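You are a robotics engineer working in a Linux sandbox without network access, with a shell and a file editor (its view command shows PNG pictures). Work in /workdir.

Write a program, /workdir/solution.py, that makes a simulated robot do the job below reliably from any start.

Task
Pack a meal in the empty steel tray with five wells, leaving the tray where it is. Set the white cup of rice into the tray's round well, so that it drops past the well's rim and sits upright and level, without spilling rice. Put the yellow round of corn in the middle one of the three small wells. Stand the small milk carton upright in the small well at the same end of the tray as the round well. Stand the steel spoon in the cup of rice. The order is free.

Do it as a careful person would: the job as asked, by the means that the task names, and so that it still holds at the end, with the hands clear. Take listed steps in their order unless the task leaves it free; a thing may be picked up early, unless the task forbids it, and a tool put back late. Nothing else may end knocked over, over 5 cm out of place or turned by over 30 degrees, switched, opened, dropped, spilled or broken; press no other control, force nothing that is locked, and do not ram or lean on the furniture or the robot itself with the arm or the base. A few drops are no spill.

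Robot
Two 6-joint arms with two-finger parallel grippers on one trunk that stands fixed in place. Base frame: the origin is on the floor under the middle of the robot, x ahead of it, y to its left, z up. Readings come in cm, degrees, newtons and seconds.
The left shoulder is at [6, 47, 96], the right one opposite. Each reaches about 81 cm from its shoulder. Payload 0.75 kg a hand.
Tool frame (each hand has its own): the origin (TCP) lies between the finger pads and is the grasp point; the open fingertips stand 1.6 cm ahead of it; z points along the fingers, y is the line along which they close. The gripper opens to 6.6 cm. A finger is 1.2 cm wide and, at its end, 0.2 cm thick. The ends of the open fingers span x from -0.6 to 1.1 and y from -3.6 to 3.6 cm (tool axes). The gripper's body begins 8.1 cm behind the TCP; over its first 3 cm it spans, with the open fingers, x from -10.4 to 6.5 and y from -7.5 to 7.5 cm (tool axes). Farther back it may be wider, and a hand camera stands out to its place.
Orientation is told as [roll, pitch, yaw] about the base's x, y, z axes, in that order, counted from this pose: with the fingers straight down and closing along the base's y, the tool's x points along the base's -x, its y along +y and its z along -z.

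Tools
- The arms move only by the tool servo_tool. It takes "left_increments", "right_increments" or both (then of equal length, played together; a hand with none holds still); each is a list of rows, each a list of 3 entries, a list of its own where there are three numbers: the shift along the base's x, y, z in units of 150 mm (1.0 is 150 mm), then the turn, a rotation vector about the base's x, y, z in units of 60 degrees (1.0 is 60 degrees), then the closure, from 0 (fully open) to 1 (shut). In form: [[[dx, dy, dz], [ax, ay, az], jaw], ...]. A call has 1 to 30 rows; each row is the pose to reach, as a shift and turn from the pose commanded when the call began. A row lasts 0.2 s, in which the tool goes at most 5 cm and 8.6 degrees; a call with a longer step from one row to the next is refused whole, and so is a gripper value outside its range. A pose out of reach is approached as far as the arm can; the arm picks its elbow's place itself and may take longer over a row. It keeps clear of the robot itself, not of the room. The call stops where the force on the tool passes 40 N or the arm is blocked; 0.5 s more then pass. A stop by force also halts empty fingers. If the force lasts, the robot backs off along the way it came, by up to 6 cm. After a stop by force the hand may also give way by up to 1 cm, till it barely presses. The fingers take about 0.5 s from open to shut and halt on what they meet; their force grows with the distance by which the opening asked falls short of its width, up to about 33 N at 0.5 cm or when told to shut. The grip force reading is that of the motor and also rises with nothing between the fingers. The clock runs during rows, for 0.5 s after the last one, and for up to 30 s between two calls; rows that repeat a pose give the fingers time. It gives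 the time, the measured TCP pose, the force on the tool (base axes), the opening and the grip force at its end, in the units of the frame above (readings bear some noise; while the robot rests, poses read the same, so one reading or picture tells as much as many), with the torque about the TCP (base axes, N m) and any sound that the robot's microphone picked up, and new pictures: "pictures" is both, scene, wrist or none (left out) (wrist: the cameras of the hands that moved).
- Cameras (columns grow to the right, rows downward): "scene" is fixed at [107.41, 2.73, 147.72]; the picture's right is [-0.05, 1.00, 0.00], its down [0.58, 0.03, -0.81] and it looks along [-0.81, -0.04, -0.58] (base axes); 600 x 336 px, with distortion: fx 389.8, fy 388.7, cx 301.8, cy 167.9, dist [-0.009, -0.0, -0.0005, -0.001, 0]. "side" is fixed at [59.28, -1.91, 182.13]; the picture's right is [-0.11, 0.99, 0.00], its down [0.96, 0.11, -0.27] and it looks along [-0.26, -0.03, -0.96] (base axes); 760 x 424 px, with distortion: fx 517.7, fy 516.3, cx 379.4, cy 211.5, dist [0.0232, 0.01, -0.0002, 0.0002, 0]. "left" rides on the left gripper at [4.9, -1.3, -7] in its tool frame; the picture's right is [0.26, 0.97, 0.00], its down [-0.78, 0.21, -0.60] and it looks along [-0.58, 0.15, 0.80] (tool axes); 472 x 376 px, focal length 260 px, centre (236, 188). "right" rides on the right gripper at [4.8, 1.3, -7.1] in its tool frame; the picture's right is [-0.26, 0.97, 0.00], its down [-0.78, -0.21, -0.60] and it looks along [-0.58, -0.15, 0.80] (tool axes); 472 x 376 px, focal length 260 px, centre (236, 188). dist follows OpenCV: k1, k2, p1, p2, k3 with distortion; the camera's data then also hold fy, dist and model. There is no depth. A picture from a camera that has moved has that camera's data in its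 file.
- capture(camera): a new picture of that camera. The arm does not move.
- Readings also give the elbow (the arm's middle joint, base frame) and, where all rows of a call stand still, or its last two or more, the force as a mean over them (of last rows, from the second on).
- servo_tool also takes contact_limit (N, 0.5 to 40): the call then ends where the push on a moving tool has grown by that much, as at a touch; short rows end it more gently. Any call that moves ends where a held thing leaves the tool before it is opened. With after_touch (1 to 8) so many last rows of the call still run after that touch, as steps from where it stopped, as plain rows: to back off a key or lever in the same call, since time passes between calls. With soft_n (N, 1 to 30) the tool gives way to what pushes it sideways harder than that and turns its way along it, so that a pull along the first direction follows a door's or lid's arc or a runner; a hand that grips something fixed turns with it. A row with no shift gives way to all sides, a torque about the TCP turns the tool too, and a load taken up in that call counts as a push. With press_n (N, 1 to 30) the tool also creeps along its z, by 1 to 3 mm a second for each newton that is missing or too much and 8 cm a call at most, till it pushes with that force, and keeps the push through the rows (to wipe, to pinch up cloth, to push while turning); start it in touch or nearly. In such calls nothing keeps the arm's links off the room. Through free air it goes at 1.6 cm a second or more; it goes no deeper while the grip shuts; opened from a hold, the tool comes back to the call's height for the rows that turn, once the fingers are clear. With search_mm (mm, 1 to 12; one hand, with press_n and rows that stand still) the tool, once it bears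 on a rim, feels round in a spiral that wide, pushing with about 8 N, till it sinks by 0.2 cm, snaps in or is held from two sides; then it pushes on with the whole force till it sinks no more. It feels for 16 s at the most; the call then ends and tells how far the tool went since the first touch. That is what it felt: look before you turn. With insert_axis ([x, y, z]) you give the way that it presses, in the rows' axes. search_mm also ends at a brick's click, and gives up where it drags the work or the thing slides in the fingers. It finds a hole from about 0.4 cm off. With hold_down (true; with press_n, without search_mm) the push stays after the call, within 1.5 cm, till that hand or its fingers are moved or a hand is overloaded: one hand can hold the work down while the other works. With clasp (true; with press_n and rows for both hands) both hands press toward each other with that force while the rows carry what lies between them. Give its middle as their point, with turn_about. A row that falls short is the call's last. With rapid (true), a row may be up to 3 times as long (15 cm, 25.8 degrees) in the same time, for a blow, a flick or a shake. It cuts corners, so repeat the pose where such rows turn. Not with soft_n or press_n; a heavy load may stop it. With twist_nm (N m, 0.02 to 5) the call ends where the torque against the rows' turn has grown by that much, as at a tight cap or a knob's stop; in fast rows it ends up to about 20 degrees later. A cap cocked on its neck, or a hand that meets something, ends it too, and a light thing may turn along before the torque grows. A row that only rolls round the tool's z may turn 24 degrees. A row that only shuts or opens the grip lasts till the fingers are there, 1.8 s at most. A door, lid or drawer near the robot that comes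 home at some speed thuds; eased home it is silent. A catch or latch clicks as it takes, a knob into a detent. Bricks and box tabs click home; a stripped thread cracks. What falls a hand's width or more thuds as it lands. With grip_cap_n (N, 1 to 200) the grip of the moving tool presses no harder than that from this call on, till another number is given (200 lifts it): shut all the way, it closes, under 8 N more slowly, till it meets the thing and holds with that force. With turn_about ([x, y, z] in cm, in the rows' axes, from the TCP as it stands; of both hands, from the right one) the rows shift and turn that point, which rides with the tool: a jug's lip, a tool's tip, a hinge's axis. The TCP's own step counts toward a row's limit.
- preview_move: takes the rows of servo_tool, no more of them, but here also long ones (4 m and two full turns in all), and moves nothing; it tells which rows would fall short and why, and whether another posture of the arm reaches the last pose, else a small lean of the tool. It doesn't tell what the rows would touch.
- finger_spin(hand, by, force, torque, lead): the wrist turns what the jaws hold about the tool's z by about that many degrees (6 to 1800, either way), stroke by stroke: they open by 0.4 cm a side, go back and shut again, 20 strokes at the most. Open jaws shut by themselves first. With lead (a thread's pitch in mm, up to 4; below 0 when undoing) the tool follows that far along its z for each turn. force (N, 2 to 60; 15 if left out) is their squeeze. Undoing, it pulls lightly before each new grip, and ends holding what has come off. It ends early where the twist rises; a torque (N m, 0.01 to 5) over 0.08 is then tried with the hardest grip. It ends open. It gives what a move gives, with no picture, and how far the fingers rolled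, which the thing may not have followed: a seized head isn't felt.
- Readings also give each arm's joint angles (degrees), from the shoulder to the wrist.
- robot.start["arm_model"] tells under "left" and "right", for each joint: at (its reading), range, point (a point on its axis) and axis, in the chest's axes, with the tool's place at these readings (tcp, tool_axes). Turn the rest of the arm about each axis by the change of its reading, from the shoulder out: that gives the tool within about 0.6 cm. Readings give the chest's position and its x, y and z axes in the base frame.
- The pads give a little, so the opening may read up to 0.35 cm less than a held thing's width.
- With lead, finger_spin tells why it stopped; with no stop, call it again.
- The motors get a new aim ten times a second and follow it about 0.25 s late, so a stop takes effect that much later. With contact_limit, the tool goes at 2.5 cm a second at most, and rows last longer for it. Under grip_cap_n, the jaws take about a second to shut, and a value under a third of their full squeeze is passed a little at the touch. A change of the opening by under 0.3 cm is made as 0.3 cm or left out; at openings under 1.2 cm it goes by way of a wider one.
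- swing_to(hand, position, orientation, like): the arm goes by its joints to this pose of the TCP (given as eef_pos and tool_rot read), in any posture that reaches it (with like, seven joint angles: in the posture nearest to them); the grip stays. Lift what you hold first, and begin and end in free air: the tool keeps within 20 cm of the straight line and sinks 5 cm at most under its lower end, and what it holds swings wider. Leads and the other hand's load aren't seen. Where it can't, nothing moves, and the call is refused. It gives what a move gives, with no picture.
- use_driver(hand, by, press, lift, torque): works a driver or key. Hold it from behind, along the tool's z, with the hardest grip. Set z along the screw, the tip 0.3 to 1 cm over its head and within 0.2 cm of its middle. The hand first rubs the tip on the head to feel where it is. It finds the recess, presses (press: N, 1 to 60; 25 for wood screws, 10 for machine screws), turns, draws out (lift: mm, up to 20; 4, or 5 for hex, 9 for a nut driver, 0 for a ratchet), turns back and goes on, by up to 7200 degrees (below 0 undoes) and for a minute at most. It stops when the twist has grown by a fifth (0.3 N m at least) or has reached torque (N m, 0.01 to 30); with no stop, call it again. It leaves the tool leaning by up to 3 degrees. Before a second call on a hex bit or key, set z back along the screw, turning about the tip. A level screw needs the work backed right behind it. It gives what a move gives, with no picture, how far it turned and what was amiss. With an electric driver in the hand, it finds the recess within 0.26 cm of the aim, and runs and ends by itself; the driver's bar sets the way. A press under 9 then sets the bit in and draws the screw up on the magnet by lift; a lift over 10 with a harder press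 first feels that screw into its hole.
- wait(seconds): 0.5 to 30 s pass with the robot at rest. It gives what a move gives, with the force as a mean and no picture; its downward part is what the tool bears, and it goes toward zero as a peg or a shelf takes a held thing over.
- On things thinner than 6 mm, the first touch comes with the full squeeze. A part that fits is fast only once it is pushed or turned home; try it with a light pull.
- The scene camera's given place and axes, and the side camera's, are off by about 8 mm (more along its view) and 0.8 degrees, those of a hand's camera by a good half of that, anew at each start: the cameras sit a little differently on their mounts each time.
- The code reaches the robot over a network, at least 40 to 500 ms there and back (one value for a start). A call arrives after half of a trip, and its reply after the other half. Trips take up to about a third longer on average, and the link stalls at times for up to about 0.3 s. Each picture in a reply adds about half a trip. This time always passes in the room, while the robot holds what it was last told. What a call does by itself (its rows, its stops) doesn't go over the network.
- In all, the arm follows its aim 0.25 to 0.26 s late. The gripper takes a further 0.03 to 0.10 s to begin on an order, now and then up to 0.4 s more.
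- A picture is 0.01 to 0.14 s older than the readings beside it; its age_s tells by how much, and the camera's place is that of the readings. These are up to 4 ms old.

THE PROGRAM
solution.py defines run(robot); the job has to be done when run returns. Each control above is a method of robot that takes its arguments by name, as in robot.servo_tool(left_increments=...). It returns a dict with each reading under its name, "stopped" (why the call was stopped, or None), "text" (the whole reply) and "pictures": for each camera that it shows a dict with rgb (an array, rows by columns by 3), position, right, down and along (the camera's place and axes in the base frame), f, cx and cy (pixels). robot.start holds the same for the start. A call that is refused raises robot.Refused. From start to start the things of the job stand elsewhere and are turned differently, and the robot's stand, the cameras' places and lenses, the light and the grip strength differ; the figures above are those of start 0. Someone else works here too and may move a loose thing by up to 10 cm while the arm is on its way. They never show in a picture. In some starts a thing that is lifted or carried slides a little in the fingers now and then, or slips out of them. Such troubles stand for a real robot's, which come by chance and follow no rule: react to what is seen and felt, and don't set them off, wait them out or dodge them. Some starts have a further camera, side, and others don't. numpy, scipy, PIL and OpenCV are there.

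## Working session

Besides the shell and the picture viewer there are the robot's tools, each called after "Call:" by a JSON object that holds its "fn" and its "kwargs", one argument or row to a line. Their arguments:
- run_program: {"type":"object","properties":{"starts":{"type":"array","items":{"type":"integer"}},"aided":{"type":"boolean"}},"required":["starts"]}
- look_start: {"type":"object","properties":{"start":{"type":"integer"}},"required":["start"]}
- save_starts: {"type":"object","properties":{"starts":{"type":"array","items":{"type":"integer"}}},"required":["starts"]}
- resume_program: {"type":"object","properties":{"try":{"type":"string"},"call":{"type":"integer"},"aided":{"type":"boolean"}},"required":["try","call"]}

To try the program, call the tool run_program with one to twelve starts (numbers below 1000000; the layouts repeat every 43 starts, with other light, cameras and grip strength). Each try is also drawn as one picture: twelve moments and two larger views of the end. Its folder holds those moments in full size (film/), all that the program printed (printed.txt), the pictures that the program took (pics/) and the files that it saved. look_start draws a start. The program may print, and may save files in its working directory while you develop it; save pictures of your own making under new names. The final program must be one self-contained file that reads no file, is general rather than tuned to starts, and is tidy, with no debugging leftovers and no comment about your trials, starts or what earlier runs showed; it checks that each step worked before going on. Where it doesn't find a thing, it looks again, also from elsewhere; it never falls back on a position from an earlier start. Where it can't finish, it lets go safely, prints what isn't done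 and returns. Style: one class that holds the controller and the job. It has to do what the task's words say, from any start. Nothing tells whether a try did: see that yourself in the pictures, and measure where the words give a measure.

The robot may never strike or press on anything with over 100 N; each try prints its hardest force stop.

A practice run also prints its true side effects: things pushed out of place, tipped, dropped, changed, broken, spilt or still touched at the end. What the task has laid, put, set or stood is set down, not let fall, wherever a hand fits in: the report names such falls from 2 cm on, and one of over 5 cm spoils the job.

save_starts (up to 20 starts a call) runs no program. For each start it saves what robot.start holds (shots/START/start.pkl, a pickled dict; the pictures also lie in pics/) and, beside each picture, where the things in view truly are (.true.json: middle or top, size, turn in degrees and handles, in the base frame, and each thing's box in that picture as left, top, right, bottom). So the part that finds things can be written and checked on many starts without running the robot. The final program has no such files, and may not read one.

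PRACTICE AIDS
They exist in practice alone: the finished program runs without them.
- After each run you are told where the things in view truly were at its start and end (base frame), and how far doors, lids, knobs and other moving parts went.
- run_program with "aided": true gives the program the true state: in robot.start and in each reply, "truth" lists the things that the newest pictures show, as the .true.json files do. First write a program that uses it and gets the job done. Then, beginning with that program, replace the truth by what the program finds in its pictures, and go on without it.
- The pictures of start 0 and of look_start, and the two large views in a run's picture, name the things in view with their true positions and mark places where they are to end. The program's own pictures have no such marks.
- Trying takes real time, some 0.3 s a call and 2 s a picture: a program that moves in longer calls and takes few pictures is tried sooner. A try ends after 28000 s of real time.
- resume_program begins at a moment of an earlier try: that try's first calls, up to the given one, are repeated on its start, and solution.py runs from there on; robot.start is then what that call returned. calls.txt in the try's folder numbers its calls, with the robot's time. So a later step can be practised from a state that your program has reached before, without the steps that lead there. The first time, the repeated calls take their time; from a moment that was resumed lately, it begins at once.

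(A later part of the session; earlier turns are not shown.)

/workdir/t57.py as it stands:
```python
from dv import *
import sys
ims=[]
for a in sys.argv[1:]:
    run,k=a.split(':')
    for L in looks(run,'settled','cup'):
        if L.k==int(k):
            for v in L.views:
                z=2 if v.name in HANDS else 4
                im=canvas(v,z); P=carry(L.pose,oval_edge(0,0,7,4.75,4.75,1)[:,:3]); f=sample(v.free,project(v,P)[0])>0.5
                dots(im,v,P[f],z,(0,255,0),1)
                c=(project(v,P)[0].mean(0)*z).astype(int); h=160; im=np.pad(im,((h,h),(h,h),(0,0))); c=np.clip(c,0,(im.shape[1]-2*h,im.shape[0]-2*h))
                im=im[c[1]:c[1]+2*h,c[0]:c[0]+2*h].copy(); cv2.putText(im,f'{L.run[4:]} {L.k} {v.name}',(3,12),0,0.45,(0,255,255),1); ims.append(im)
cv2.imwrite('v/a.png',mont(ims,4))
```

Call:
{"fn": "run_program", "kwargs": {
  "starts": [142,143,144,145,146,147,148,149,150,151,152,153]
}}

```text
start 142: the program ran to its end; ended at 351 s after 156 calls; force stops 0; side effects: none; picture: runs/030_start142/film.png
truly, at the start (base frame, cm): rice measuring cup middle [41.5, -34.0, 88.5], turned -122.0 degrees; left meal tray round well top [49.0, -6.1, 85.3], turned -102.0 degrees; corn round middle [40.1, 19.6, 86.8], turned -94.0 degrees; left meal tray middle small well top [59.5, 1.9, 85.3], turned -102.0 degrees; small plain milk carton middle [31.5, 14.5, 89.7], turned -126.0 degrees; left meal tray corner well top [50.4, 3.8, 85.3], turned -102.0 degrees; tasting spoon middle [34.7, -17.5, 85.2], turned 58.0 degrees; counter cloth middle [39.4, 31.8, 85.1], its own corners [[49.5, 25.9, 85.1], [49.4, 26.1, 85.3], [29.4, 26.4, 85.2], [29.5, 26.1, 85.1]], 52% lying open; steel meal tray middle [58.4, -3.4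, 87.3], turned -102.0 degrees; cup sealer lever middle [65.2, -45.0, 110.3], turned to -0.0 degrees (shut 0.0, open 63.0)
truly, at the end (base frame, cm): rice measuring cup middle [49.0, -5.3, 88.9], turned -154.0 degrees; left meal tray round well top [48.9, -5.6, 85.3], turned -102.0 degrees; corn round middle [59.4, 2.1, 87.1], turned -52.0 degrees; left meal tray middle small well top [59.4, 2.3, 85.3], turned -102.0 degrees; small plain milk carton middle [50.6, 4.3, 90.1], turned -106.0 degrees; left meal tray corner well top [50.3, 4.3, 85.3], turned -102.0 degrees; tasting spoon middle [45.4, -3.5, 93.2], turned -19.0 degrees; counter cloth middle [39.4, 31.8, 85.1], its own corners [[49.5, 25.9, 85.1], [49.4, 26.1, 85.3], [29.4, 26.4, 85.2], [29.5, 26.1, 85.1]], 52% lying open; cup sealer lever middle [65.2, -45.0, 110.3], turned to -0.0 degrees (shut 0.0, open 63.0); cup sealer switch middle [48.7, -59.5, 89.0], turned to 0.0 degrees (shut 0.0, open 90.0)
truly, parts that move: cup sealer lever turns from 0 (shut) to 63 (open) degrees: -0 at the start, -0 to -0 on the way, -0 at the end; cup sealer switch turns from 0 (shut) to 90 (open) degrees: 0 at the start, 0 to 0 on the way, 0 at the end; label printer start button slides from 0 (shut) to 5 (open) mm: -0 at the start, -0 to -0 on the way, -0 at the end; packing counter third column first drawer slides from 0 (shut) to 432 (open) mm: 0 at the start, 0 to 0 on the way, 0 at the end; sealing film roll turns from 0 (shut) to 360 (open) degrees: 0 at the start, 0 to 0 on the way, 0 at the end

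start 143: the program ran to its end; ended at 326 s after 162 calls; force stops 0; side effects: none; picture: runs/030_start143/film.png
truly, at the start (base frame, cm): rice measuring cup middle [38.4, -24.9, 88.5], turned 37.0 degrees; left meal tray round well top [46.4, -4.8, 85.3], turned -90.0 degrees; corn round middle [50.9, 30.1, 86.8], turned 59.0 degrees; left meal tray middle small well top [55.0, 5.2, 85.3], turned -90.0 degrees; small plain milk carton middle [33.8, 17.2, 89.7], turned 13.0 degrees; left meal tray corner well top [45.7, 5.2, 85.3], turned -90.0 degrees; tasting spoon middle [32.2, -7.3, 85.2], turned -70.0 degrees; steel meal tray middle [55.0, -0.2, 87.3], turned -90.0 degrees; counter cloth middle [39.3, 41.9, 85.1], its own corners [[49.5, 35.9, 85.1], [49.4, 36.1, 85.3], [29.4, 36.4, 85.2], [29.4, 36.1, 85.1]], 52% lying open
truly, at the end (base frame, cm): rice measuring cup middle [46.4, -4.5, 88.9], turned 6.0 degrees; left meal tray round well top [46.1, -4.7, 85.3], turned -90.0 degrees; corn round middle [54.6, 5.2, 87.1], turned 60.0 degrees; left meal tray middle small well top [54.7, 5.4, 85.3], turned -90.0 degrees; small plain milk carton middle [45.5, 5.0, 90.1], turned 1.0 degrees; left meal tray corner well top [45.4, 5.3, 85.3], turned -90.0 degrees; tasting spoon middle [45.4, -0.1, 93.0], turned -76.0 degrees; counter cloth middle [39.3, 41.9, 85.1], its own corners [[49.5, 35.9, 85.1], [49.4, 36.1, 85.3], [29.4, 36.4, 85.2], [29.4, 36.1, 85.1]], 52% lying open; cup sealer switch middle [48.7, -49.5, 89.0], turned to 0.0 degrees (shut 0.0, open 90.0); cup sealer lever middle [65.2, -35.0, 110.3], turned to -0.0 degrees (shut 0.0, open 63.0); label printer start button middle [58.3, 50.0, 93.2], slid to -0.0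 (shut 0.0, open 0.5)
truly, parts that move: label printer start button slides from 0 (shut) to 5 (open) mm: -0 at the start, -0 to -0 on the way, -0 at the end; cup sealer switch turns from 0 (shut) to 90 (open) degrees: 0 at the start, 0 to 0 on the way, 0 at the end; cup sealer lever turns from 0 (shut) to 63 (open) degrees: -0 at the start, -0 to -0 on the way, -0 at the end; packing counter third column first drawer slides from 0 (shut) to 432 (open) mm: 0 at the start, 0 to 0 on the way, 0 at the end; sealing film roll turns from 0 (shut) to 360 (open) degrees: 0 at the start, 0 to 0 on the way, 0 at the end

start 144: the program ran to its end; ended at 347 s after 177 calls; force stops 0; side effects: none; picture: runs/030_start144/film.png
truly, at the start (base frame, cm): rice measuring cup middle [39.7, -38.6, 88.5], turned -143.0 degrees; left meal tray round well top [60.2, -21.7, 85.3], turned -60.0 degrees; corn round middle [47.0, 14.2, 86.8], turned -9.0 degrees; left meal tray middle small well top [62.6, -8.7, 85.3], turned -60.0 degrees; small plain milk carton middle [40.3, 4.1, 89.7], turned -148.0 degrees; left meal tray corner well top [54.5, -13.4, 85.3], turned -60.0 degrees; tasting spoon middle [36.7, -9.4, 85.2], turned -83.0 degrees; counter cloth middle [44.4, 26.8, 85.1], its own corners [[54.5, 20.9, 85.1], [54.4, 21.1, 85.3], [34.4, 21.4, 85.2], [34.5, 21.1, 85.1]], 52% lying open; cup sealer lever middle [70.2, -50.0, 110.3], turned to -0.0 degrees (shut 0.0, open 63.0); steel meal tray middle [65.3, -13.4, 87.3], turned -60.0 degrees; cup sealer switch middle [53.7, -64.5, 89.0], turned to 0.0 degrees (shut 0.0, open 90.0)
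truly, at the end (base frame, cm): rice measuring cup middle [60.2, -21.8, 88.9], turned -113.0 degrees; left meal tray round well top [60.2, -21.7, 85.3], turned -60.0 degrees; corn round middle [62.6, -8.4, 87.1], turned -40.0 degrees; left meal tray middle small well top [62.6, -8.7, 85.3], turned -60.0 degrees; small plain milk carton middle [54.5, -13.4, 90.1], turned -150.0 degrees; left meal tray corner well top [54.6, -13.4, 85.3], turned -60.0 degrees; tasting spoon middle [60.1, -18.4, 91.7], turned -100.0 degrees; counter cloth middle [44.4, 26.8, 85.1], its own corners [[54.5, 20.9, 85.1], [54.4, 21.1, 85.3], [34.4, 21.4, 85.2], [34.5, 21.1, 85.1]], 52% lying open; label printer start button middle [63.3, 35.0, 93.2], slid to -0.0 (shut 0.0, open 0.5)
truly, parts that move: cup sealer lever turns from 0 (shut) to 63 (open) degrees: -0 at the start, -0 to -0 on the way, -0 at the end; cup sealer switch turns from 0 (shut) to 90 (open) degrees: 0 at the start, 0 to 0 on the way, 0 at the end; label printer start button slides from 0 (shut) to 5 (open) mm: -0 at the start, -0 to -0 on the way, -0 at the end; packing counter third column first drawer slides from 0 (shut) to 432 (open) mm: 0 at the start, 0 to 0 on the way, 0 at the end; sealing film roll turns from 0 (shut) to 360 (open) degrees: 0 at the start, 0 to 0 on the way, 0 at the end

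start 145: the program ran to its end; ended at 332 s after 158 calls; force stops 0; side effects: none; picture: runs/030_start145/film.png
truly, at the start (base frame, cm): rice measuring cup middle [46.2, -29.3, 88.5], turned -96.0 degrees; left meal tray round well top [49.8, -9.6, 85.3], turned -90.0 degrees; corn round middle [43.4, 14.2, 86.8], turned -47.0 degrees; left meal tray middle small well top [58.4, 0.4, 85.3], turned -90.0 degrees; small plain milk carton middle [39.7, 4.5, 89.7], turned 46.0 degrees; left meal tray corner well top [49.1, 0.4, 85.3], turned -90.0 degrees; tasting spoon middle [35.3, -17.3, 85.2], turned 113.0 degrees; counter cloth middle [39.4, 26.8, 85.1], its own corners [[49.5, 20.9, 85.1], [49.4, 21.1, 85.3], [29.4, 21.4, 85.2], [29.5, 21.1, 85.1]], 52% lying open; steel meal tray middle [58.4, -5.0, 87.3], turned -90.0 degrees; cup sealer lever middle [65.2, -50.0, 110.3], turned to -0.0 degrees (shut 0.0, open 63.0)
truly, at the end (base frame, cm): rice measuring cup middle [49.2, -9.5, 88.9], turned -99.0 degrees; left meal tray round well top [49.1, -9.5, 85.3], turned -90.0 degrees; corn round middle [57.7, 0.5, 87.1], turned -12.0 degrees; left meal tray middle small well top [57.6, 0.6, 85.3], turned -90.0 degrees; small plain milk carton middle [48.5, 0.0, 90.1], turned 91.0 degrees; left meal tray corner well top [48.3, 0.5, 85.3], turned -90.0 degrees; tasting spoon middle [53.5, -10.8, 92.9], turned 155.0 degrees; counter cloth middle [39.4, 26.8, 85.1], its own corners [[49.5, 20.9, 85.1], [49.4, 21.1, 85.3], [29.4, 21.4, 85.2], [29.5, 21.1, 85.1]], 52% lying open; label printer start button middle [58.3, 35.0, 93.2], slid to -0.0 (shut 0.0, open 0.5); cup sealer lever middle [65.2, -50.0, 110.3], turned to -0.0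 degrees (shut 0.0, open 63.0)
truly, parts that move: cup sealer lever turns from 0 (shut) to 63 (open) degrees: -0 at the start, -0 to -0 on the way, -0 at the end; label printer start button slides from 0 (shut) to 5 (open) mm: -0 at the start, -0 to -0 on the way, -0 at the end; packing counter third column first drawer slides from 0 (shut) to 432 (open) mm: 0 at the start, 0 to 0 on the way, 0 at the end; sealing film roll turns from 0 (shut) to 360 (open) degrees: 0 at the start, 0 to 0 on the way, 0 at the end; cup sealer switch turns from 0 (shut) to 90 (open) degrees: 0 at the start, 0 to 0 on the way, 0 at the end

start 146: the program ran to its end; ended at 348 s after 179 calls; force stops 0; side effects: none; picture: runs/030_start146/film.png
truly, at the start (base frame, cm): rice measuring cup middle [53.1, -31.2, 88.5], turned -177.0 degrees; left meal tray round well top [62.4, -7.9, 85.3], turned 85.0 degrees; corn round middle [42.2, 17.7, 86.8], turned 20.0 degrees; left meal tray middle small well top [52.9, -17.1, 85.3], turned 85.0 degrees; small plain milk carton middle [34.0, 11.4, 89.7], turned 5.0 degrees; left meal tray corner well top [62.2, -17.9, 85.3], turned 85.0 degrees; tasting spoon middle [33.4, -20.1, 85.2], turned 93.0 degrees; counter cloth middle [39.4, 26.9, 85.1], its own corners [[49.5, 20.9, 85.1], [49.4, 21.1, 85.3], [29.4, 21.4, 85.2], [29.4, 21.1, 85.1]], 52% lying open; cup sealer lever middle [65.2, -50.0, 110.3], turned to -0.0 degrees (shut 0.0, open 63.0); steel meal tray middle [53.4, -11.7, 87.3], turned 85.0 degrees; cup sealer switch middle [48.7, -64.5, 89.0], turned to 0.0 degrees (shut 0.0, open 90.0)
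truly, at the end (base frame, cm): rice measuring cup middle [62.0, -7.9, 88.9], turned 175.0 degrees; left meal tray round well top [62.2, -8.0, 85.3], turned 85.0 degrees; corn round middle [52.8, -17.1, 87.1], turned 13.0 degrees; left meal tray middle small well top [52.7, -17.1, 85.3], turned 85.0 degrees; small plain milk carton middle [62.2, -17.9, 90.1], turned -11.0 degrees; left meal tray corner well top [62.0, -18.0, 85.3], turned 85.0 degrees; tasting spoon middle [58.0, -7.9, 93.2], turned 3.0 degrees; counter cloth middle [39.4, 26.9, 85.1], its own corners [[49.5, 20.9, 85.1], [49.4, 21.1, 85.3], [29.4, 21.4, 85.2], [29.4, 21.1, 85.1]], 52% lying open; label printer start button middle [58.3, 35.0, 93.2], slid to -0.0 (shut 0.0, open 0.5); steel meal tray middle [53.2, -11.7, 87.3], turned 85.0 degrees; cup sealer lever middle [65.2, -50.0, 110.3], turned to -0.0 degrees (shut 0.0, open 63.0)
truly, parts that move: cup sealer lever turns from 0 (shut) to 63 (open) degrees: -0 at the start, -0 to -0 on the way, -0 at the end; cup sealer switch turns from 0 (shut) to 90 (open) degrees: 0 at the start, 0 to 0 on the way, 0 at the end; label printer start button slides from 0 (shut) to 5 (open) mm: -0 at the start, -0 to -0 on the way, -0 at the end; packing counter third column first drawer slides from 0 (shut) to 432 (open) mm: 0 at the start, 0 to 0 on the way, 0 at the end; sealing film roll turns from 0 (shut) to 360 (open) degrees: 0 at the start, 0 to 0 on the way, 0 at the end

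start 147: the program ran to its end; ended at 444 s after 231 calls; force stops 0; side effects: none; picture: runs/030_start147/film.png
truly, at the start (base frame, cm): rice measuring cup middle [59.2, -30.4, 88.5], turned 7.0 degrees; left meal tray round well top [48.0, -8.5, 85.3], turned -114.0 degrees; corn round middle [48.6, 14.2, 86.8], turned 118.0 degrees; left meal tray middle small well top [59.9, -2.9, 85.3], turned -114.0 degrees; small plain milk carton middle [39.0, 12.0, 89.7], turned 170.0 degrees; left meal tray corner well top [51.4, 0.9, 85.3], turned -114.0 degrees; tasting spoon middle [32.1, -11.2, 85.2], turned -93.0 degrees; cup sealer switch middle [48.7, -59.5, 89.0], turned to 0.0 degrees (shut 0.0, open 90.0); counter cloth middle [39.4, 31.8, 85.1], its own corners [[49.5, 25.9, 85.1], [49.4, 26.1, 85.3], [29.4, 26.4, 85.2], [29.5, 26.1, 85.1]], 52% lying open; steel meal tray middle [57.7, -7.8, 87.3], turned -114.0 degrees
truly, at the end (base frame, cm): rice measuring cup middle [48.1, -8.6, 88.9], turned 16.0 degrees; left meal tray round well top [48.0, -8.5, 85.3], turned -114.0 degrees; corn round middle [60.1, -2.8, 87.1], turned 133.0 degrees; left meal tray middle small well top [59.9, -2.9, 85.3], turned -114.0 degrees; small plain milk carton middle [52.2, 0.8, 90.1], turned 156.0 degrees; left meal tray corner well top [51.4, 0.9, 85.3], turned -114.0 degrees; tasting spoon middle [44.1, -7.7, 93.4], turned -9.0 degrees; counter cloth middle [39.4, 31.8, 85.1], its own corners [[49.5, 25.9, 85.1], [49.4, 26.1, 85.3], [29.4, 26.4, 85.2], [29.5, 26.1, 85.1]], 52% lying open; label printer start button middle [58.3, 40.0, 93.2], slid to -0.0 (shut 0.0, open 0.5); cup sealer lever middle [65.2, -45.0, 110.3], turned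 to -0.0 degrees (shut 0.0, open 63.0); cup sealer switch middle [48.7, -59.5, 89.0], turned to 0.0 degrees (shut 0.0, open 90.0)
truly, parts that move: cup sealer switch turns from 0 (shut) to 90 (open) degrees: 0 at the start, 0 to 0 on the way, 0 at the end; cup sealer lever turns from 0 (shut) to 63 (open) degrees: -0 at the start, -0 to -0 on the way, -0 at the end; label printer start button slides from 0 (shut) to 5 (open) mm: -0 at the start, -0 to -0 on the way, -0 at the end; packing counter third column first drawer slides from 0 (shut) to 432 (open) mm: 0 at the start, 0 to 0 on the way, 0 at the end; sealing film roll turns from 0 (shut) to 360 (open) degrees: 0 at the start, 0 to 0 on the way, 0 at the end

start 148: the program ran to its end; ended at 305 s after 149 calls; force stops 0; side effects: none; picture: runs/030_start148/film.png
truly, at the start (base frame, cm): rice measuring cup middle [34.4, -17.9, 88.5], turned -164.0 degrees; left meal tray round well top [53.7, 15.3, 85.3], turned 173.0 degrees; corn round middle [37.8, 31.8, 86.8], turned -87.0 degrees; left meal tray middle small well top [62.6, 5.5, 85.3], turned 173.0 degrees; small plain milk carton middle [31.8, 14.1, 89.7], turned 104.0 degrees; left meal tray corner well top [63.7, 14.8, 85.3], turned 173.0 degrees; tasting spoon middle [32.2, -2.9, 85.2], turned 98.0 degrees; counter cloth middle [39.4, 41.8, 85.1], its own corners [[49.5, 35.9, 85.1], [49.4, 36.1, 85.3], [29.4, 36.4, 85.2], [29.5, 36.1, 85.1]], 52% lying open; steel meal tray middle [57.2, 6.2, 87.3], turned 173.0 degrees
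truly, at the end (base frame, cm): rice measuring cup middle [53.4, 15.4, 88.9], turned -173.0 degrees; left meal tray round well top [53.4, 15.5, 85.3], turned 173.0 degrees; corn round middle [62.4, 5.8, 87.1], turned -64.0 degrees; left meal tray middle small well top [62.3, 5.8, 85.3], turned 173.0 degrees; small plain milk carton middle [63.1, 14.6, 90.1], turned 81.0 degrees; left meal tray corner well top [63.4, 15.0, 85.3], turned 173.0 degrees; tasting spoon middle [50.0, 13.4, 93.3], turned 28.0 degrees; counter cloth middle [39.4, 41.8, 85.1], its own corners [[49.5, 35.9, 85.1], [49.4, 36.1, 85.3], [29.4, 36.4, 85.2], [29.5, 36.1, 85.1]], 52% lying open; cup sealer switch middle [48.7, -49.5, 89.0], turned to 0.0 degrees (shut 0.0, open 90.0); cup sealer lever middle [65.2, -35.0, 110.3], turned to -0.0 degrees (shut 0.0, open 63.0); label printer start button middle [58.3, 50.0, 93.2], slid to -0.0 (shut 0.0, open 0.5)
truly, parts that move: label printer start button slides from 0 (shut) to 5 (open) mm: -0 at the start, -0 to -0 on the way, -0 at the end; cup sealer switch turns from 0 (shut) to 90 (open) degrees: 0 at the start, 0 to 0 on the way, 0 at the end; cup sealer lever turns from 0 (shut) to 63 (open) degrees: -0 at the start, -0 to -0 on the way, -0 at the end; packing counter third column first drawer slides from 0 (shut) to 432 (open) mm: 0 at the start, 0 to 0 on the way, 0 at the end; sealing film roll turns from 0 (shut) to 360 (open) degrees: 0 at the start, 0 to 0 on the way, 0 at the end

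start 149: the program ran to its end; ended at 396 s after 185 calls; force stops 0; side effects: none; picture: runs/030_start149/film.png
truly, at the start (base frame, cm): rice measuring cup middle [40.2, -20.6, 88.5], turned -80.0 degrees; left meal tray round well top [63.9, 4.1, 85.3], turned 70.0 degrees; corn round middle [41.8, 29.0, 86.8], turned 130.0 degrees; left meal tray middle small well top [52.3, -2.3, 85.3], turned 70.0 degrees; small plain milk carton middle [31.3, 21.1, 89.7], turned -105.0 degrees; left meal tray corner well top [61.0, -5.5, 85.3], turned 70.0 degrees; tasting spoon middle [31.7, 4.6, 85.2], turned 90.0 degrees; steel meal tray middle [54.2, 2.8, 87.3], turned 70.0 degrees; counter cloth middle [39.4, 41.8, 85.1], its own corners [[49.5, 35.9, 85.1], [49.4, 36.1, 85.3], [29.4, 36.4, 85.2], [29.5, 36.1, 85.1]], 52% lying open
truly, at the end (base frame, cm): rice measuring cup middle [63.8, 4.2, 88.9], turned -59.0 degrees; left meal tray round well top [63.8, 4.2, 85.3], turned 69.0 degrees; corn round middle [52.3, -2.6, 87.1], turned 147.0 degrees; left meal tray middle small well top [52.3, -2.2, 85.3], turned 69.0 degrees; small plain milk carton middle [61.2, -5.5, 90.1], turned -112.0 degrees; left meal tray corner well top [61.0, -5.5, 85.3], turned 69.0 degrees; tasting spoon middle [59.9, 4.3, 93.1], turned 16.0 degrees; counter cloth middle [39.4, 41.8, 85.1], its own corners [[49.5, 35.9, 85.1], [49.4, 36.1, 85.3], [29.4, 36.4, 85.2], [29.5, 36.1, 85.1]], 52% lying open; cup sealer switch middle [48.7, -49.5, 89.0], turned to 0.0 degrees (shut 0.0, open 90.0); cup sealer lever middle [65.2, -35.0, 110.3], turned to -0.0 degrees (shut 0.0, open 63.0)
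truly, parts that move: cup sealer lever turns from 0 (shut) to 63 (open) degrees: -0 at the start, -0 to -0 on the way, -0 at the end; cup sealer switch turns from 0 (shut) to 90 (open) degrees: 0 at the start, 0 to 0 on the way, 0 at the end; label printer start button slides from 0 (shut) to 5 (open) mm: -0 at the start, -0 to -0 on the way, -0 at the end; packing counter third column first drawer slides from 0 (shut) to 432 (open) mm: 0 at the start, 0 to 0 on the way, 0 at the end; sealing film roll turns from 0 (shut) to 360 (open) degrees: 0 at the start, 0 to 0 on the way, 0 at the end

start 150: the program ran to its end; ended at 350 s after 175 calls; force stops 0; side effects: none; picture: runs/030_start150/film.png
truly, at the start (base frame, cm): rice measuring cup middle [38.3, -30.9, 88.5], turned 78.0 degrees; left meal tray round well top [57.4, -2.6, 85.3], turned 13.0 degrees; corn round middle [36.9, 27.4, 86.8], turned -134.0 degrees; left meal tray middle small well top [45.7, 3.6, 85.3], turned 13.0 degrees; small plain milk carton middle [31.4, 16.8, 89.7], turned -10.0 degrees; left meal tray corner well top [47.8, -5.5, 85.3], turned 13.0 degrees; tasting spoon middle [31.4, 3.5, 85.2], turned -92.0 degrees; steel meal tray middle [51.0, 4.8, 87.3], turned 13.0 degrees; counter cloth middle [39.4, 36.8, 85.1], its own corners [[49.5, 30.9, 85.1], [49.4, 31.1, 85.3], [29.4, 31.4, 85.2], [29.5, 31.1, 85.1]], 52% lying open; cup sealer lever middle [65.2, -40.0, 110.3], turned to -0.0 degrees (shut 0.0, open 63.0)
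truly, at the end (base frame, cm): rice measuring cup middle [57.5, -2.4, 88.9], turned 86.0 degrees; left meal tray round well top [57.4, -2.6, 85.3], turned 13.0 degrees; corn round middle [45.6, 3.7, 87.1], turned -136.0 degrees; left meal tray middle small well top [45.7, 3.6, 85.3], turned 13.0 degrees; small plain milk carton middle [47.8, -5.6, 90.1], turned 13.0 degrees; left meal tray corner well top [47.8, -5.5, 85.3], turned 13.0 degrees; tasting spoon middle [56.7, 1.4, 93.3], turned -81.0 degrees; counter cloth middle [39.4, 36.8, 85.1], its own corners [[49.5, 30.9, 85.1], [49.4, 31.1, 85.3], [29.4, 31.4, 85.2], [29.5, 31.1, 85.1]], 52% lying open; label printer start button middle [58.3, 45.0, 93.2], slid to -0.0 (shut 0.0, open 0.5); cup sealer switch middle [48.7, -54.5, 89.0], turned to 0.0 degrees (shut 0.0, open 90.0); cup sealer lever middle [65.2, -40.0, 110.3], turned to -0.0 degrees (shut 0.0, open 63.0); steel meal tray middle [51.0, 4.8, 87.3], turned 13.0 degrees
truly, parts that move: cup sealer lever turns from 0 (shut) to 63 (open) degrees: -0 at the start, -0 to -0 on the way, -0 at the end; label printer start button slides from 0 (shut) to 5 (open) mm: -0 at the start, -0 to -0 on the way, -0 at the end; cup sealer switch turns from 0 (shut) to 90 (open) degrees: 0 at the start, 0 to 0 on the way, 0 at the end; packing counter third column first drawer slides from 0 (shut) to 432 (open) mm: 0 at the start, 0 to 0 on the way, 0 at the end; sealing film roll turns from 0 (shut) to 360 (open) degrees: 0 at the start, 0 to 0 on the way, 0 at the end

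start 151: the program ran to its end; ended at 395 s after 181 calls; force stops 0; side effects: none; picture: runs/030_start151/film.png
truly, at the start (base frame, cm): rice measuring cup middle [45.1, -38.7, 88.5], turned -62.0 degrees; left meal tray round well top [54.4, -5.6, 85.3], turned 179.0 degrees; corn round middle [57.0, 9.4, 86.8], turned 25.0 degrees; left meal tray middle small well top [64.2, -14.4, 85.3], turned 179.0 degrees; small plain milk carton middle [46.4, 5.5, 89.7], turned 110.0 degrees; left meal tray corner well top [64.4, -5.1, 85.3], turned 179.0 degrees; tasting spoon middle [37.4, -8.5, 85.2], turned 112.0 degrees; steel meal tray middle [58.8, -14.3, 87.3], turned 179.0 degrees; counter cloth middle [44.4, 31.8, 85.1], its own corners [[54.5, 25.9, 85.1], [54.4, 26.1, 85.3], [34.4, 26.4, 85.2], [34.5, 26.1, 85.1]], 52% lying open
truly, at the end (base frame, cm): rice measuring cup middle [55.0, -5.3, 88.9], turned -64.0 degrees; left meal tray round well top [54.7, -5.5, 85.3], turned 178.0 degrees; corn round middle [64.8, -14.5, 87.1], turned 76.0 degrees; left meal tray middle small well top [64.4, -14.4, 85.3], turned 178.0 degrees; small plain milk carton middle [65.0, -4.9, 90.1], turned 147.0 degrees; left meal tray corner well top [64.7, -5.2, 85.3], turned 178.0 degrees; tasting spoon middle [51.1, -5.0, 93.2], turned -12.0 degrees; counter cloth middle [44.4, 31.8, 85.1], its own corners [[54.5, 25.9, 85.1], [54.4, 26.1, 85.3], [34.4, 26.4, 85.2], [34.5, 26.1, 85.1]], 52% lying open; cup sealer switch middle [53.7, -59.5, 89.0], turned to 0.0 degrees (shut 0.0, open 90.0); cup sealer lever middle [70.2, -45.0, 110.3], turned to -0.0 degrees (shut 0.0, open 63.0)
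truly, parts that move: cup sealer lever turns from 0 (shut) to 63 (open) degrees: -0 at the start, -0 to -0 on the way, -0 at the end; cup sealer switch turns from 0 (shut) to 90 (open) degrees: 0 at the start, 0 to 0 on the way, 0 at the end; label printer start button slides from 0 (shut) to 5 (open) mm: -0 at the start, -0 to -0 on the way, -0 at the end; packing counter third column first drawer slides from 0 (shut) to 432 (open) mm: 0 at the start, 0 to 0 on the way, 0 at the end; sealing film roll turns from 0 (shut) to 360 (open) degrees: 0 at the start, 0 to 0 on the way, 0 at the end

start 152: the program ran to its end; ended at 332 s after 157 calls; force stops 0; side effects: none; picture: runs/030_start152/film.png
truly, at the start (base frame, cm): rice measuring cup middle [57.4, -24.5, 88.5], turned 81.0 degrees; left meal tray round well top [46.4, -9.6, 85.3], turned -90.0 degrees; corn round middle [43.7, 21.4, 86.8], turned -40.0 degrees; left meal tray middle small well top [55.0, 0.4, 85.3], turned -90.0 degrees; small plain milk carton middle [34.8, -0.5, 89.7], turned 116.0 degrees; left meal tray corner well top [45.7, 0.4, 85.3], turned -90.0 degrees; tasting spoon middle [31.6, -18.6, 85.2], turned 86.0 degrees; steel meal tray middle [55.0, -5.0, 87.3], turned -90.0 degrees; counter cloth middle [39.4, 31.8, 85.1], its own corners [[49.5, 25.9, 85.1], [49.4, 26.1, 85.3], [29.4, 26.4, 85.2], [29.5, 26.1, 85.1]], 52% lying open; cup sealer lever middle [65.2, -45.0, 110.3], turned to -0.0 degrees (shut 0.0, open 63.0)
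truly, at the end (base frame, cm): rice measuring cup middle [46.6, -9.3, 88.9], turned 94.0 degrees; left meal tray round well top [47.0, -9.3, 85.3], turned -90.0 degrees; corn round middle [55.6, 0.3, 87.1], turned -12.0 degrees; left meal tray middle small well top [55.5, 0.7, 85.3], turned -90.0 degrees; small plain milk carton middle [46.3, 0.9, 90.1], turned 86.0 degrees; left meal tray corner well top [46.2, 0.7, 85.3], turned -90.0 degrees; tasting spoon middle [43.0, -7.4, 93.4], turned -26.0 degrees; counter cloth middle [39.4, 31.8, 85.1], its own corners [[49.5, 25.9, 85.1], [49.4, 26.1, 85.3], [29.4, 26.4, 85.2], [29.5, 26.1, 85.1]], 52% lying open; label printer start button middle [58.3, 40.0, 93.2], slid to -0.0 (shut 0.0, open 0.5); cup sealer lever middle [65.2, -45.0, 110.3], turned to -0.0 degrees (shut 0.0, open 63.0); cup sealer switch middle [48.7, -59.5, 89.0], turned to 0.0 degrees (shut 0.0, open 90.0)
truly, parts that move: cup sealer lever turns from 0 (shut) to 63 (open) degrees: -0 at the start, -0 to -0 on the way, -0 at the end; label printer start button slides from 0 (shut) to 5 (open) mm: -0 at the start, -0 to -0 on the way, -0 at the end; cup sealer switch turns from 0 (shut) to 90 (open) degrees: 0 at the start, 0 to 0 on the way, 0 at the end; packing counter third column first drawer slides from 0 (shut) to 432 (open) mm: 0 at the start, 0 to 0 on the way, 0 at the end; sealing film roll turns from 0 (shut) to 360 (open) degrees: 0 at the start, 0 to 0 on the way, 0 at the end

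start 153: the program ran to its end; ended at 393 s after 179 calls; force stops 0; side effects: none; picture: runs/030_start153/film.png
truly, at the start (base frame, cm): rice measuring cup middle [40.4, -28.4, 88.5], turned 174.0 degrees; left meal tray round well top [63.7, -12.7, 85.3], turned -8.0 degrees; corn round middle [50.5, 21.4, 86.8], turned -65.0 degrees; left meal tray middle small well top [55.1, -2.7, 85.3], turned -8.0 degrees; small plain milk carton middle [39.7, 15.5, 89.7], turned -59.0 degrees; left meal tray corner well top [53.7, -11.9, 85.3], turned -8.0 degrees; tasting spoon middle [39.5, -11.2, 85.2], turned 75.0 degrees; counter cloth middle [39.4, 31.8, 85.1], its own corners [[49.5, 25.9, 85.1], [49.4, 26.1, 85.3], [29.4, 26.4, 85.2], [29.5, 26.1, 85.1]], 52% lying open; steel meal tray middle [60.4, -3.5, 87.3], turned -8.0 degrees; cup sealer lever middle [65.2, -45.0, 110.3], turned to -0.0 degrees (shut 0.0, open 63.0)
truly, at the end (base frame, cm): rice measuring cup middle [63.7, -12.8, 88.9], turned 170.0 degrees; left meal tray round well top [63.9, -12.5, 85.3], turned -8.0 degrees; corn round middle [55.1, -2.4, 87.1], turned -67.0 degrees; left meal tray middle small well top [55.2, -2.7, 85.3], turned -8.0 degrees; small plain milk carton middle [54.2, -11.5, 90.1], turned -97.0 degrees; left meal tray corner well top [53.9, -11.9, 85.3], turned -8.0 degrees; tasting spoon middle [62.3, -16.6, 93.3], turned 76.0 degrees; counter cloth middle [39.4, 31.8, 85.1], its own corners [[49.5, 25.9, 85.1], [49.4, 26.1, 85.3], [29.4, 26.4, 85.2], [29.5, 26.1, 85.1]], 52% lying open; label printer start button middle [58.3, 40.0, 93.2], slid to -0.0 (shut 0.0, open 0.5); cup sealer lever middle [65.2, -45.0, 110.3], turned to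 -0.0 degrees (shut 0.0, open 63.0); cup sealer switch middle [48.7, -59.5, 89.0], turned to 0.0 degrees (shut 0.0, open 90.0)
truly, parts that move: cup sealer lever turns from 0 (shut) to 63 (open) degrees: -0 at the start, -0 to -0 on the way, -0 at the end; label printer start button slides from 0 (shut) to 5 (open) mm: -0 at the start, -0 to -0 on the way, -0 at the end; cup sealer switch turns from 0 (shut) to 90 (open) degrees: 0 at the start, 0 to 0 on the way, 0 at the end; packing counter third column first drawer slides from 0 (shut) to 432 (open) mm: 0 at the start, 0 to 0 on the way, 0 at the end; sealing film roll turns from 0 (shut) to 360 (open) degrees: 0 at the start, 0 to 0 on the way, 0 at the end
```

```bash
cd /workdir; python rep.py runs/030_* | cut -c1-150; tail -n 10 runs/030_start144/out.txt | cut -c1-150; python t57.py 030_start144:$(grep "believe spoon" runs/030_start144/out.txt | tail -n 1 | cut -c2-4) 029_start138:164
```

```text
== 030_start142  minlik 0.33 The meal is packed. cpu 47 t 351.4
   [70 t163] load cup [ 43.91 -33.93  93.53] y3 t36 0.40 [ -0.29   4.6    1.9  -34.26   3.18 -16.01] 1.62
   [71 t169] stop right fell short of its aim [ 28.8   6.5  97.5  20.8  46.2 175. ]
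   Setback: the right arm fell short of its aim.
== 030_start143  minlik 0.36 The meal is packed. cpu 46 t 325.7
   [74 t153] load cup [ 38.16 -25.66  95.23] y-2 t13 0.50 [ 0.01 -1.02  0.79 10.65  1.58  0.82] 1.44
== 030_start144  minlik 0.33 The meal is packed. cpu 47 t 346.9
   [162 t316] load spoon [ 61.04 -16.66 100.32] y-90 t83 0.36 [ -0.31  -0.15   1.92  -0.09 -15.81  -1.11] 1.23
   [170 t331] at put spoon [-0.3  -0.81 -1.62  0.79 -0.48 -0.33] 1.00
== 030_start145  minlik 0.45 The meal is packed. cpu 48 t 331.4
== 030_start146  minlik 0.43 The meal is packed. cpu 51 t 348.3
== 030_start147  minlik 0.33 The meal is packed. cpu 63 t 443.8
   [97 t195] stop right stopped in row 7 (right hand): the held thing left the tool; the commanded pose is now the [ 16.6  33.   55.    2.7  92.9 -87.
   Setback: the right arm stopped in row 7 (right hand): the held thing left the tool.
   [189 t360] stop right stopped in row 10 (right hand): the held thing left the tool; the commanded pose is now th [ 58.6  34.4  35.8  -6.2 122.7 -33
   Setback: the right arm stopped in row 10 (right hand): the held thing left the tool.
== 030_start148  minlik 0.35 The meal is packed. cpu 41 t 304.6
== 030_start149  minlik 0.47 The meal is packed. cpu 73 t 396.3
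   [109 t236] load cup [ 37.51 -10.18  92.28] y-1 t13 0.60 [-1.16 -1.02  1.37  7.35 -2.42  5.88] 1.29
   [110 t242] stop left stopped in row 22 (left hand): the held thing left the tool; the commanded pose is now the [  39.2   48.2   36.6  -21.6   56.9
   Setback: the left arm stopped in row 22 (left hand): the held thing left the tool.
== 030_start150  minlik 0.48 The meal is packed. cpu 47 t 349.5
   [68 t144] stop right stopped in row 9 (right hand): the held thing left the tool; the commanded pose is now the [ 42.6 -13.1 123.7 -36.3  65.1 -92.
   Setback: the right arm stopped in row 9 (right hand): the held thing left the tool.
== 030_start151  minlik 0.44 The meal is packed. cpu 47 t 394.8
== 030_start152  minlik 0.46 The meal is packed. cpu 46 t 331.7
   [73 t165] load cup [ 57.8  -24.03  94.04] y2 t7 0.46 [ 0.01 -0.52  1.42  8.05  2.81  2.07] 1.36
   [84 t186] at put cup [ 0.18  0.12  0.88  0.35 -0.89  0.54] 1.50
== 030_start153  minlik 0.43 The meal is packed. cpu 47 t 392.6
[158 t306] load spoon [36.74 -9.68 91.98] y-84 t5 0.38 [ 0.47 -0.02 -0.12 -0.09  2.32 -0.32] 1.23
[162 t316] load spoon [ 61.04 -16.66 100.32] y-90 t83 0.36 [ -0.31  -0.15   1.92  -0.09 -15.81  -1.11] 1.23
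[162 t316] put plan spoon right m1.00 pick[ 60.77 -17.21 107.55] t70 put[ 61.05 -16.98 100.32] t57 e0.0 
[170 t331] at put spoon [-0.3  -0.81 -1.62  0.79 -0.48 -0.33] 1.00
[176 t341] believe corn [63.09 -9.14 87.1 ] y-31 t0 0.45
[176 t341] believe cup [ 60.19 -22.34  89.11] y34 t0 0.59
[176 t341] believe carton [ 54.79 -13.82  90.36] y29 t0 0.44
[176 t341] believe spoon [ 60.34 -18.84  91.9 ] y-102 t39 0.53
The meal is packed.
cpu 47 t 346.9
```

View /workdir/v/a.png

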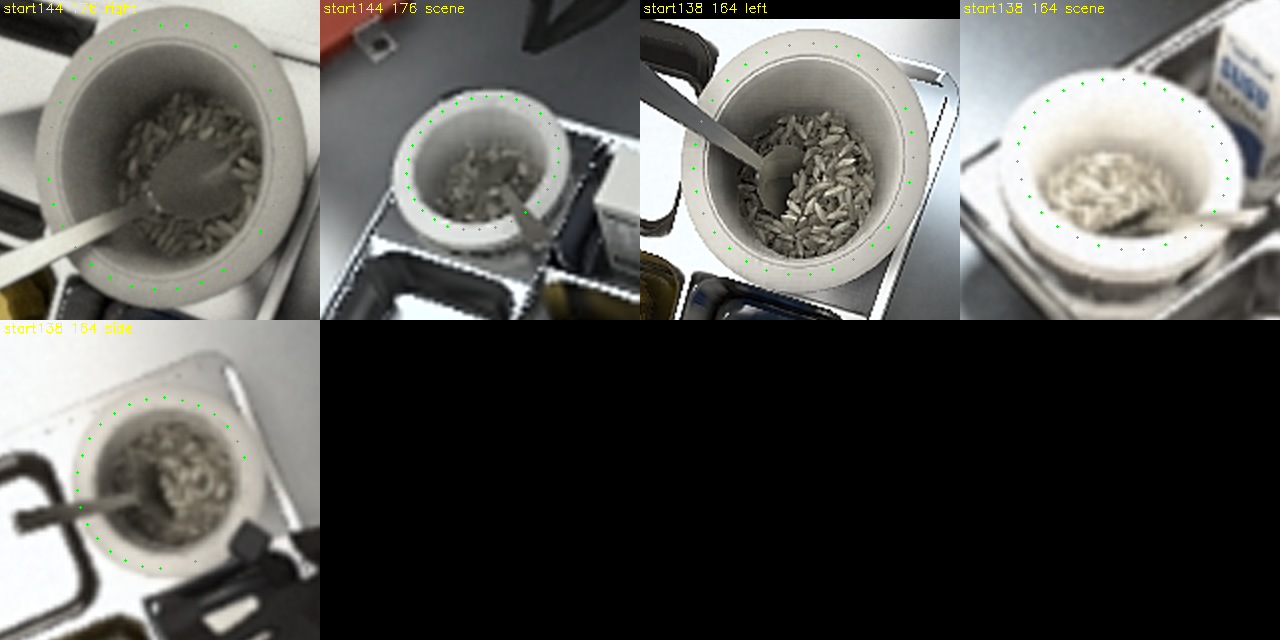

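```bash
cd /workdir; ls; wc -l src/*.py; cat solution.py; diff meal.py /tmp/meal_030.py && echo same
```

```text
__pycache__
build.sh
calls.py
cam.py
cap.py
crops.py
devrun.py
dv.py
e.py
ed.py
err.pkl
final.py
final_solution.py
fit.py
harness.py
lib.py
m2.py
meal.py
mont.py
mount.pkl
moves.py
pics
rep.py
runs
shots
show.sh
sil.py
sol_dev.py
solution.py
src
start0
summ.py
t1.py
t10.py
t11.py
t12.py
t13.py
t14.py
t15.py
t16.py
t17.py
t18.py
t19.py
t2.py
t20.py
t21.py
t22.py
t23.py
t24.py
t25.py
t26.py
t27.py
t28.py
t29.py
t3.py
t30.py
t31.py
t32.py
t33.py
t34.py
t35.py
t36.py
t37.py
t38.py
t39.py
t4.py
t40.py
t41.py
t42.py
t43.py
t44.py
t5.py
t50.py
t51.py
t52.py
t53.py
t54.py
t55.py
t56.py
t57.py
t58.py
t59.py
t6.py
t60.py
t61.py
t7.py
t8.py
t9.py
track.py
v
  217 src/1_geometry.py
  152 src/2_shapes.py
  215 src/3_pictures.py
  383 src/4_control.py
  212 src/5_job.py
  158 src/6_plan.py
  282 src/7_act.py
 1619 total
import sys; sys.path.insert(0,'/workdir')
import harness, devrun
def run(robot): harness.record(robot,devrun.job,drop=('side',))
same
```

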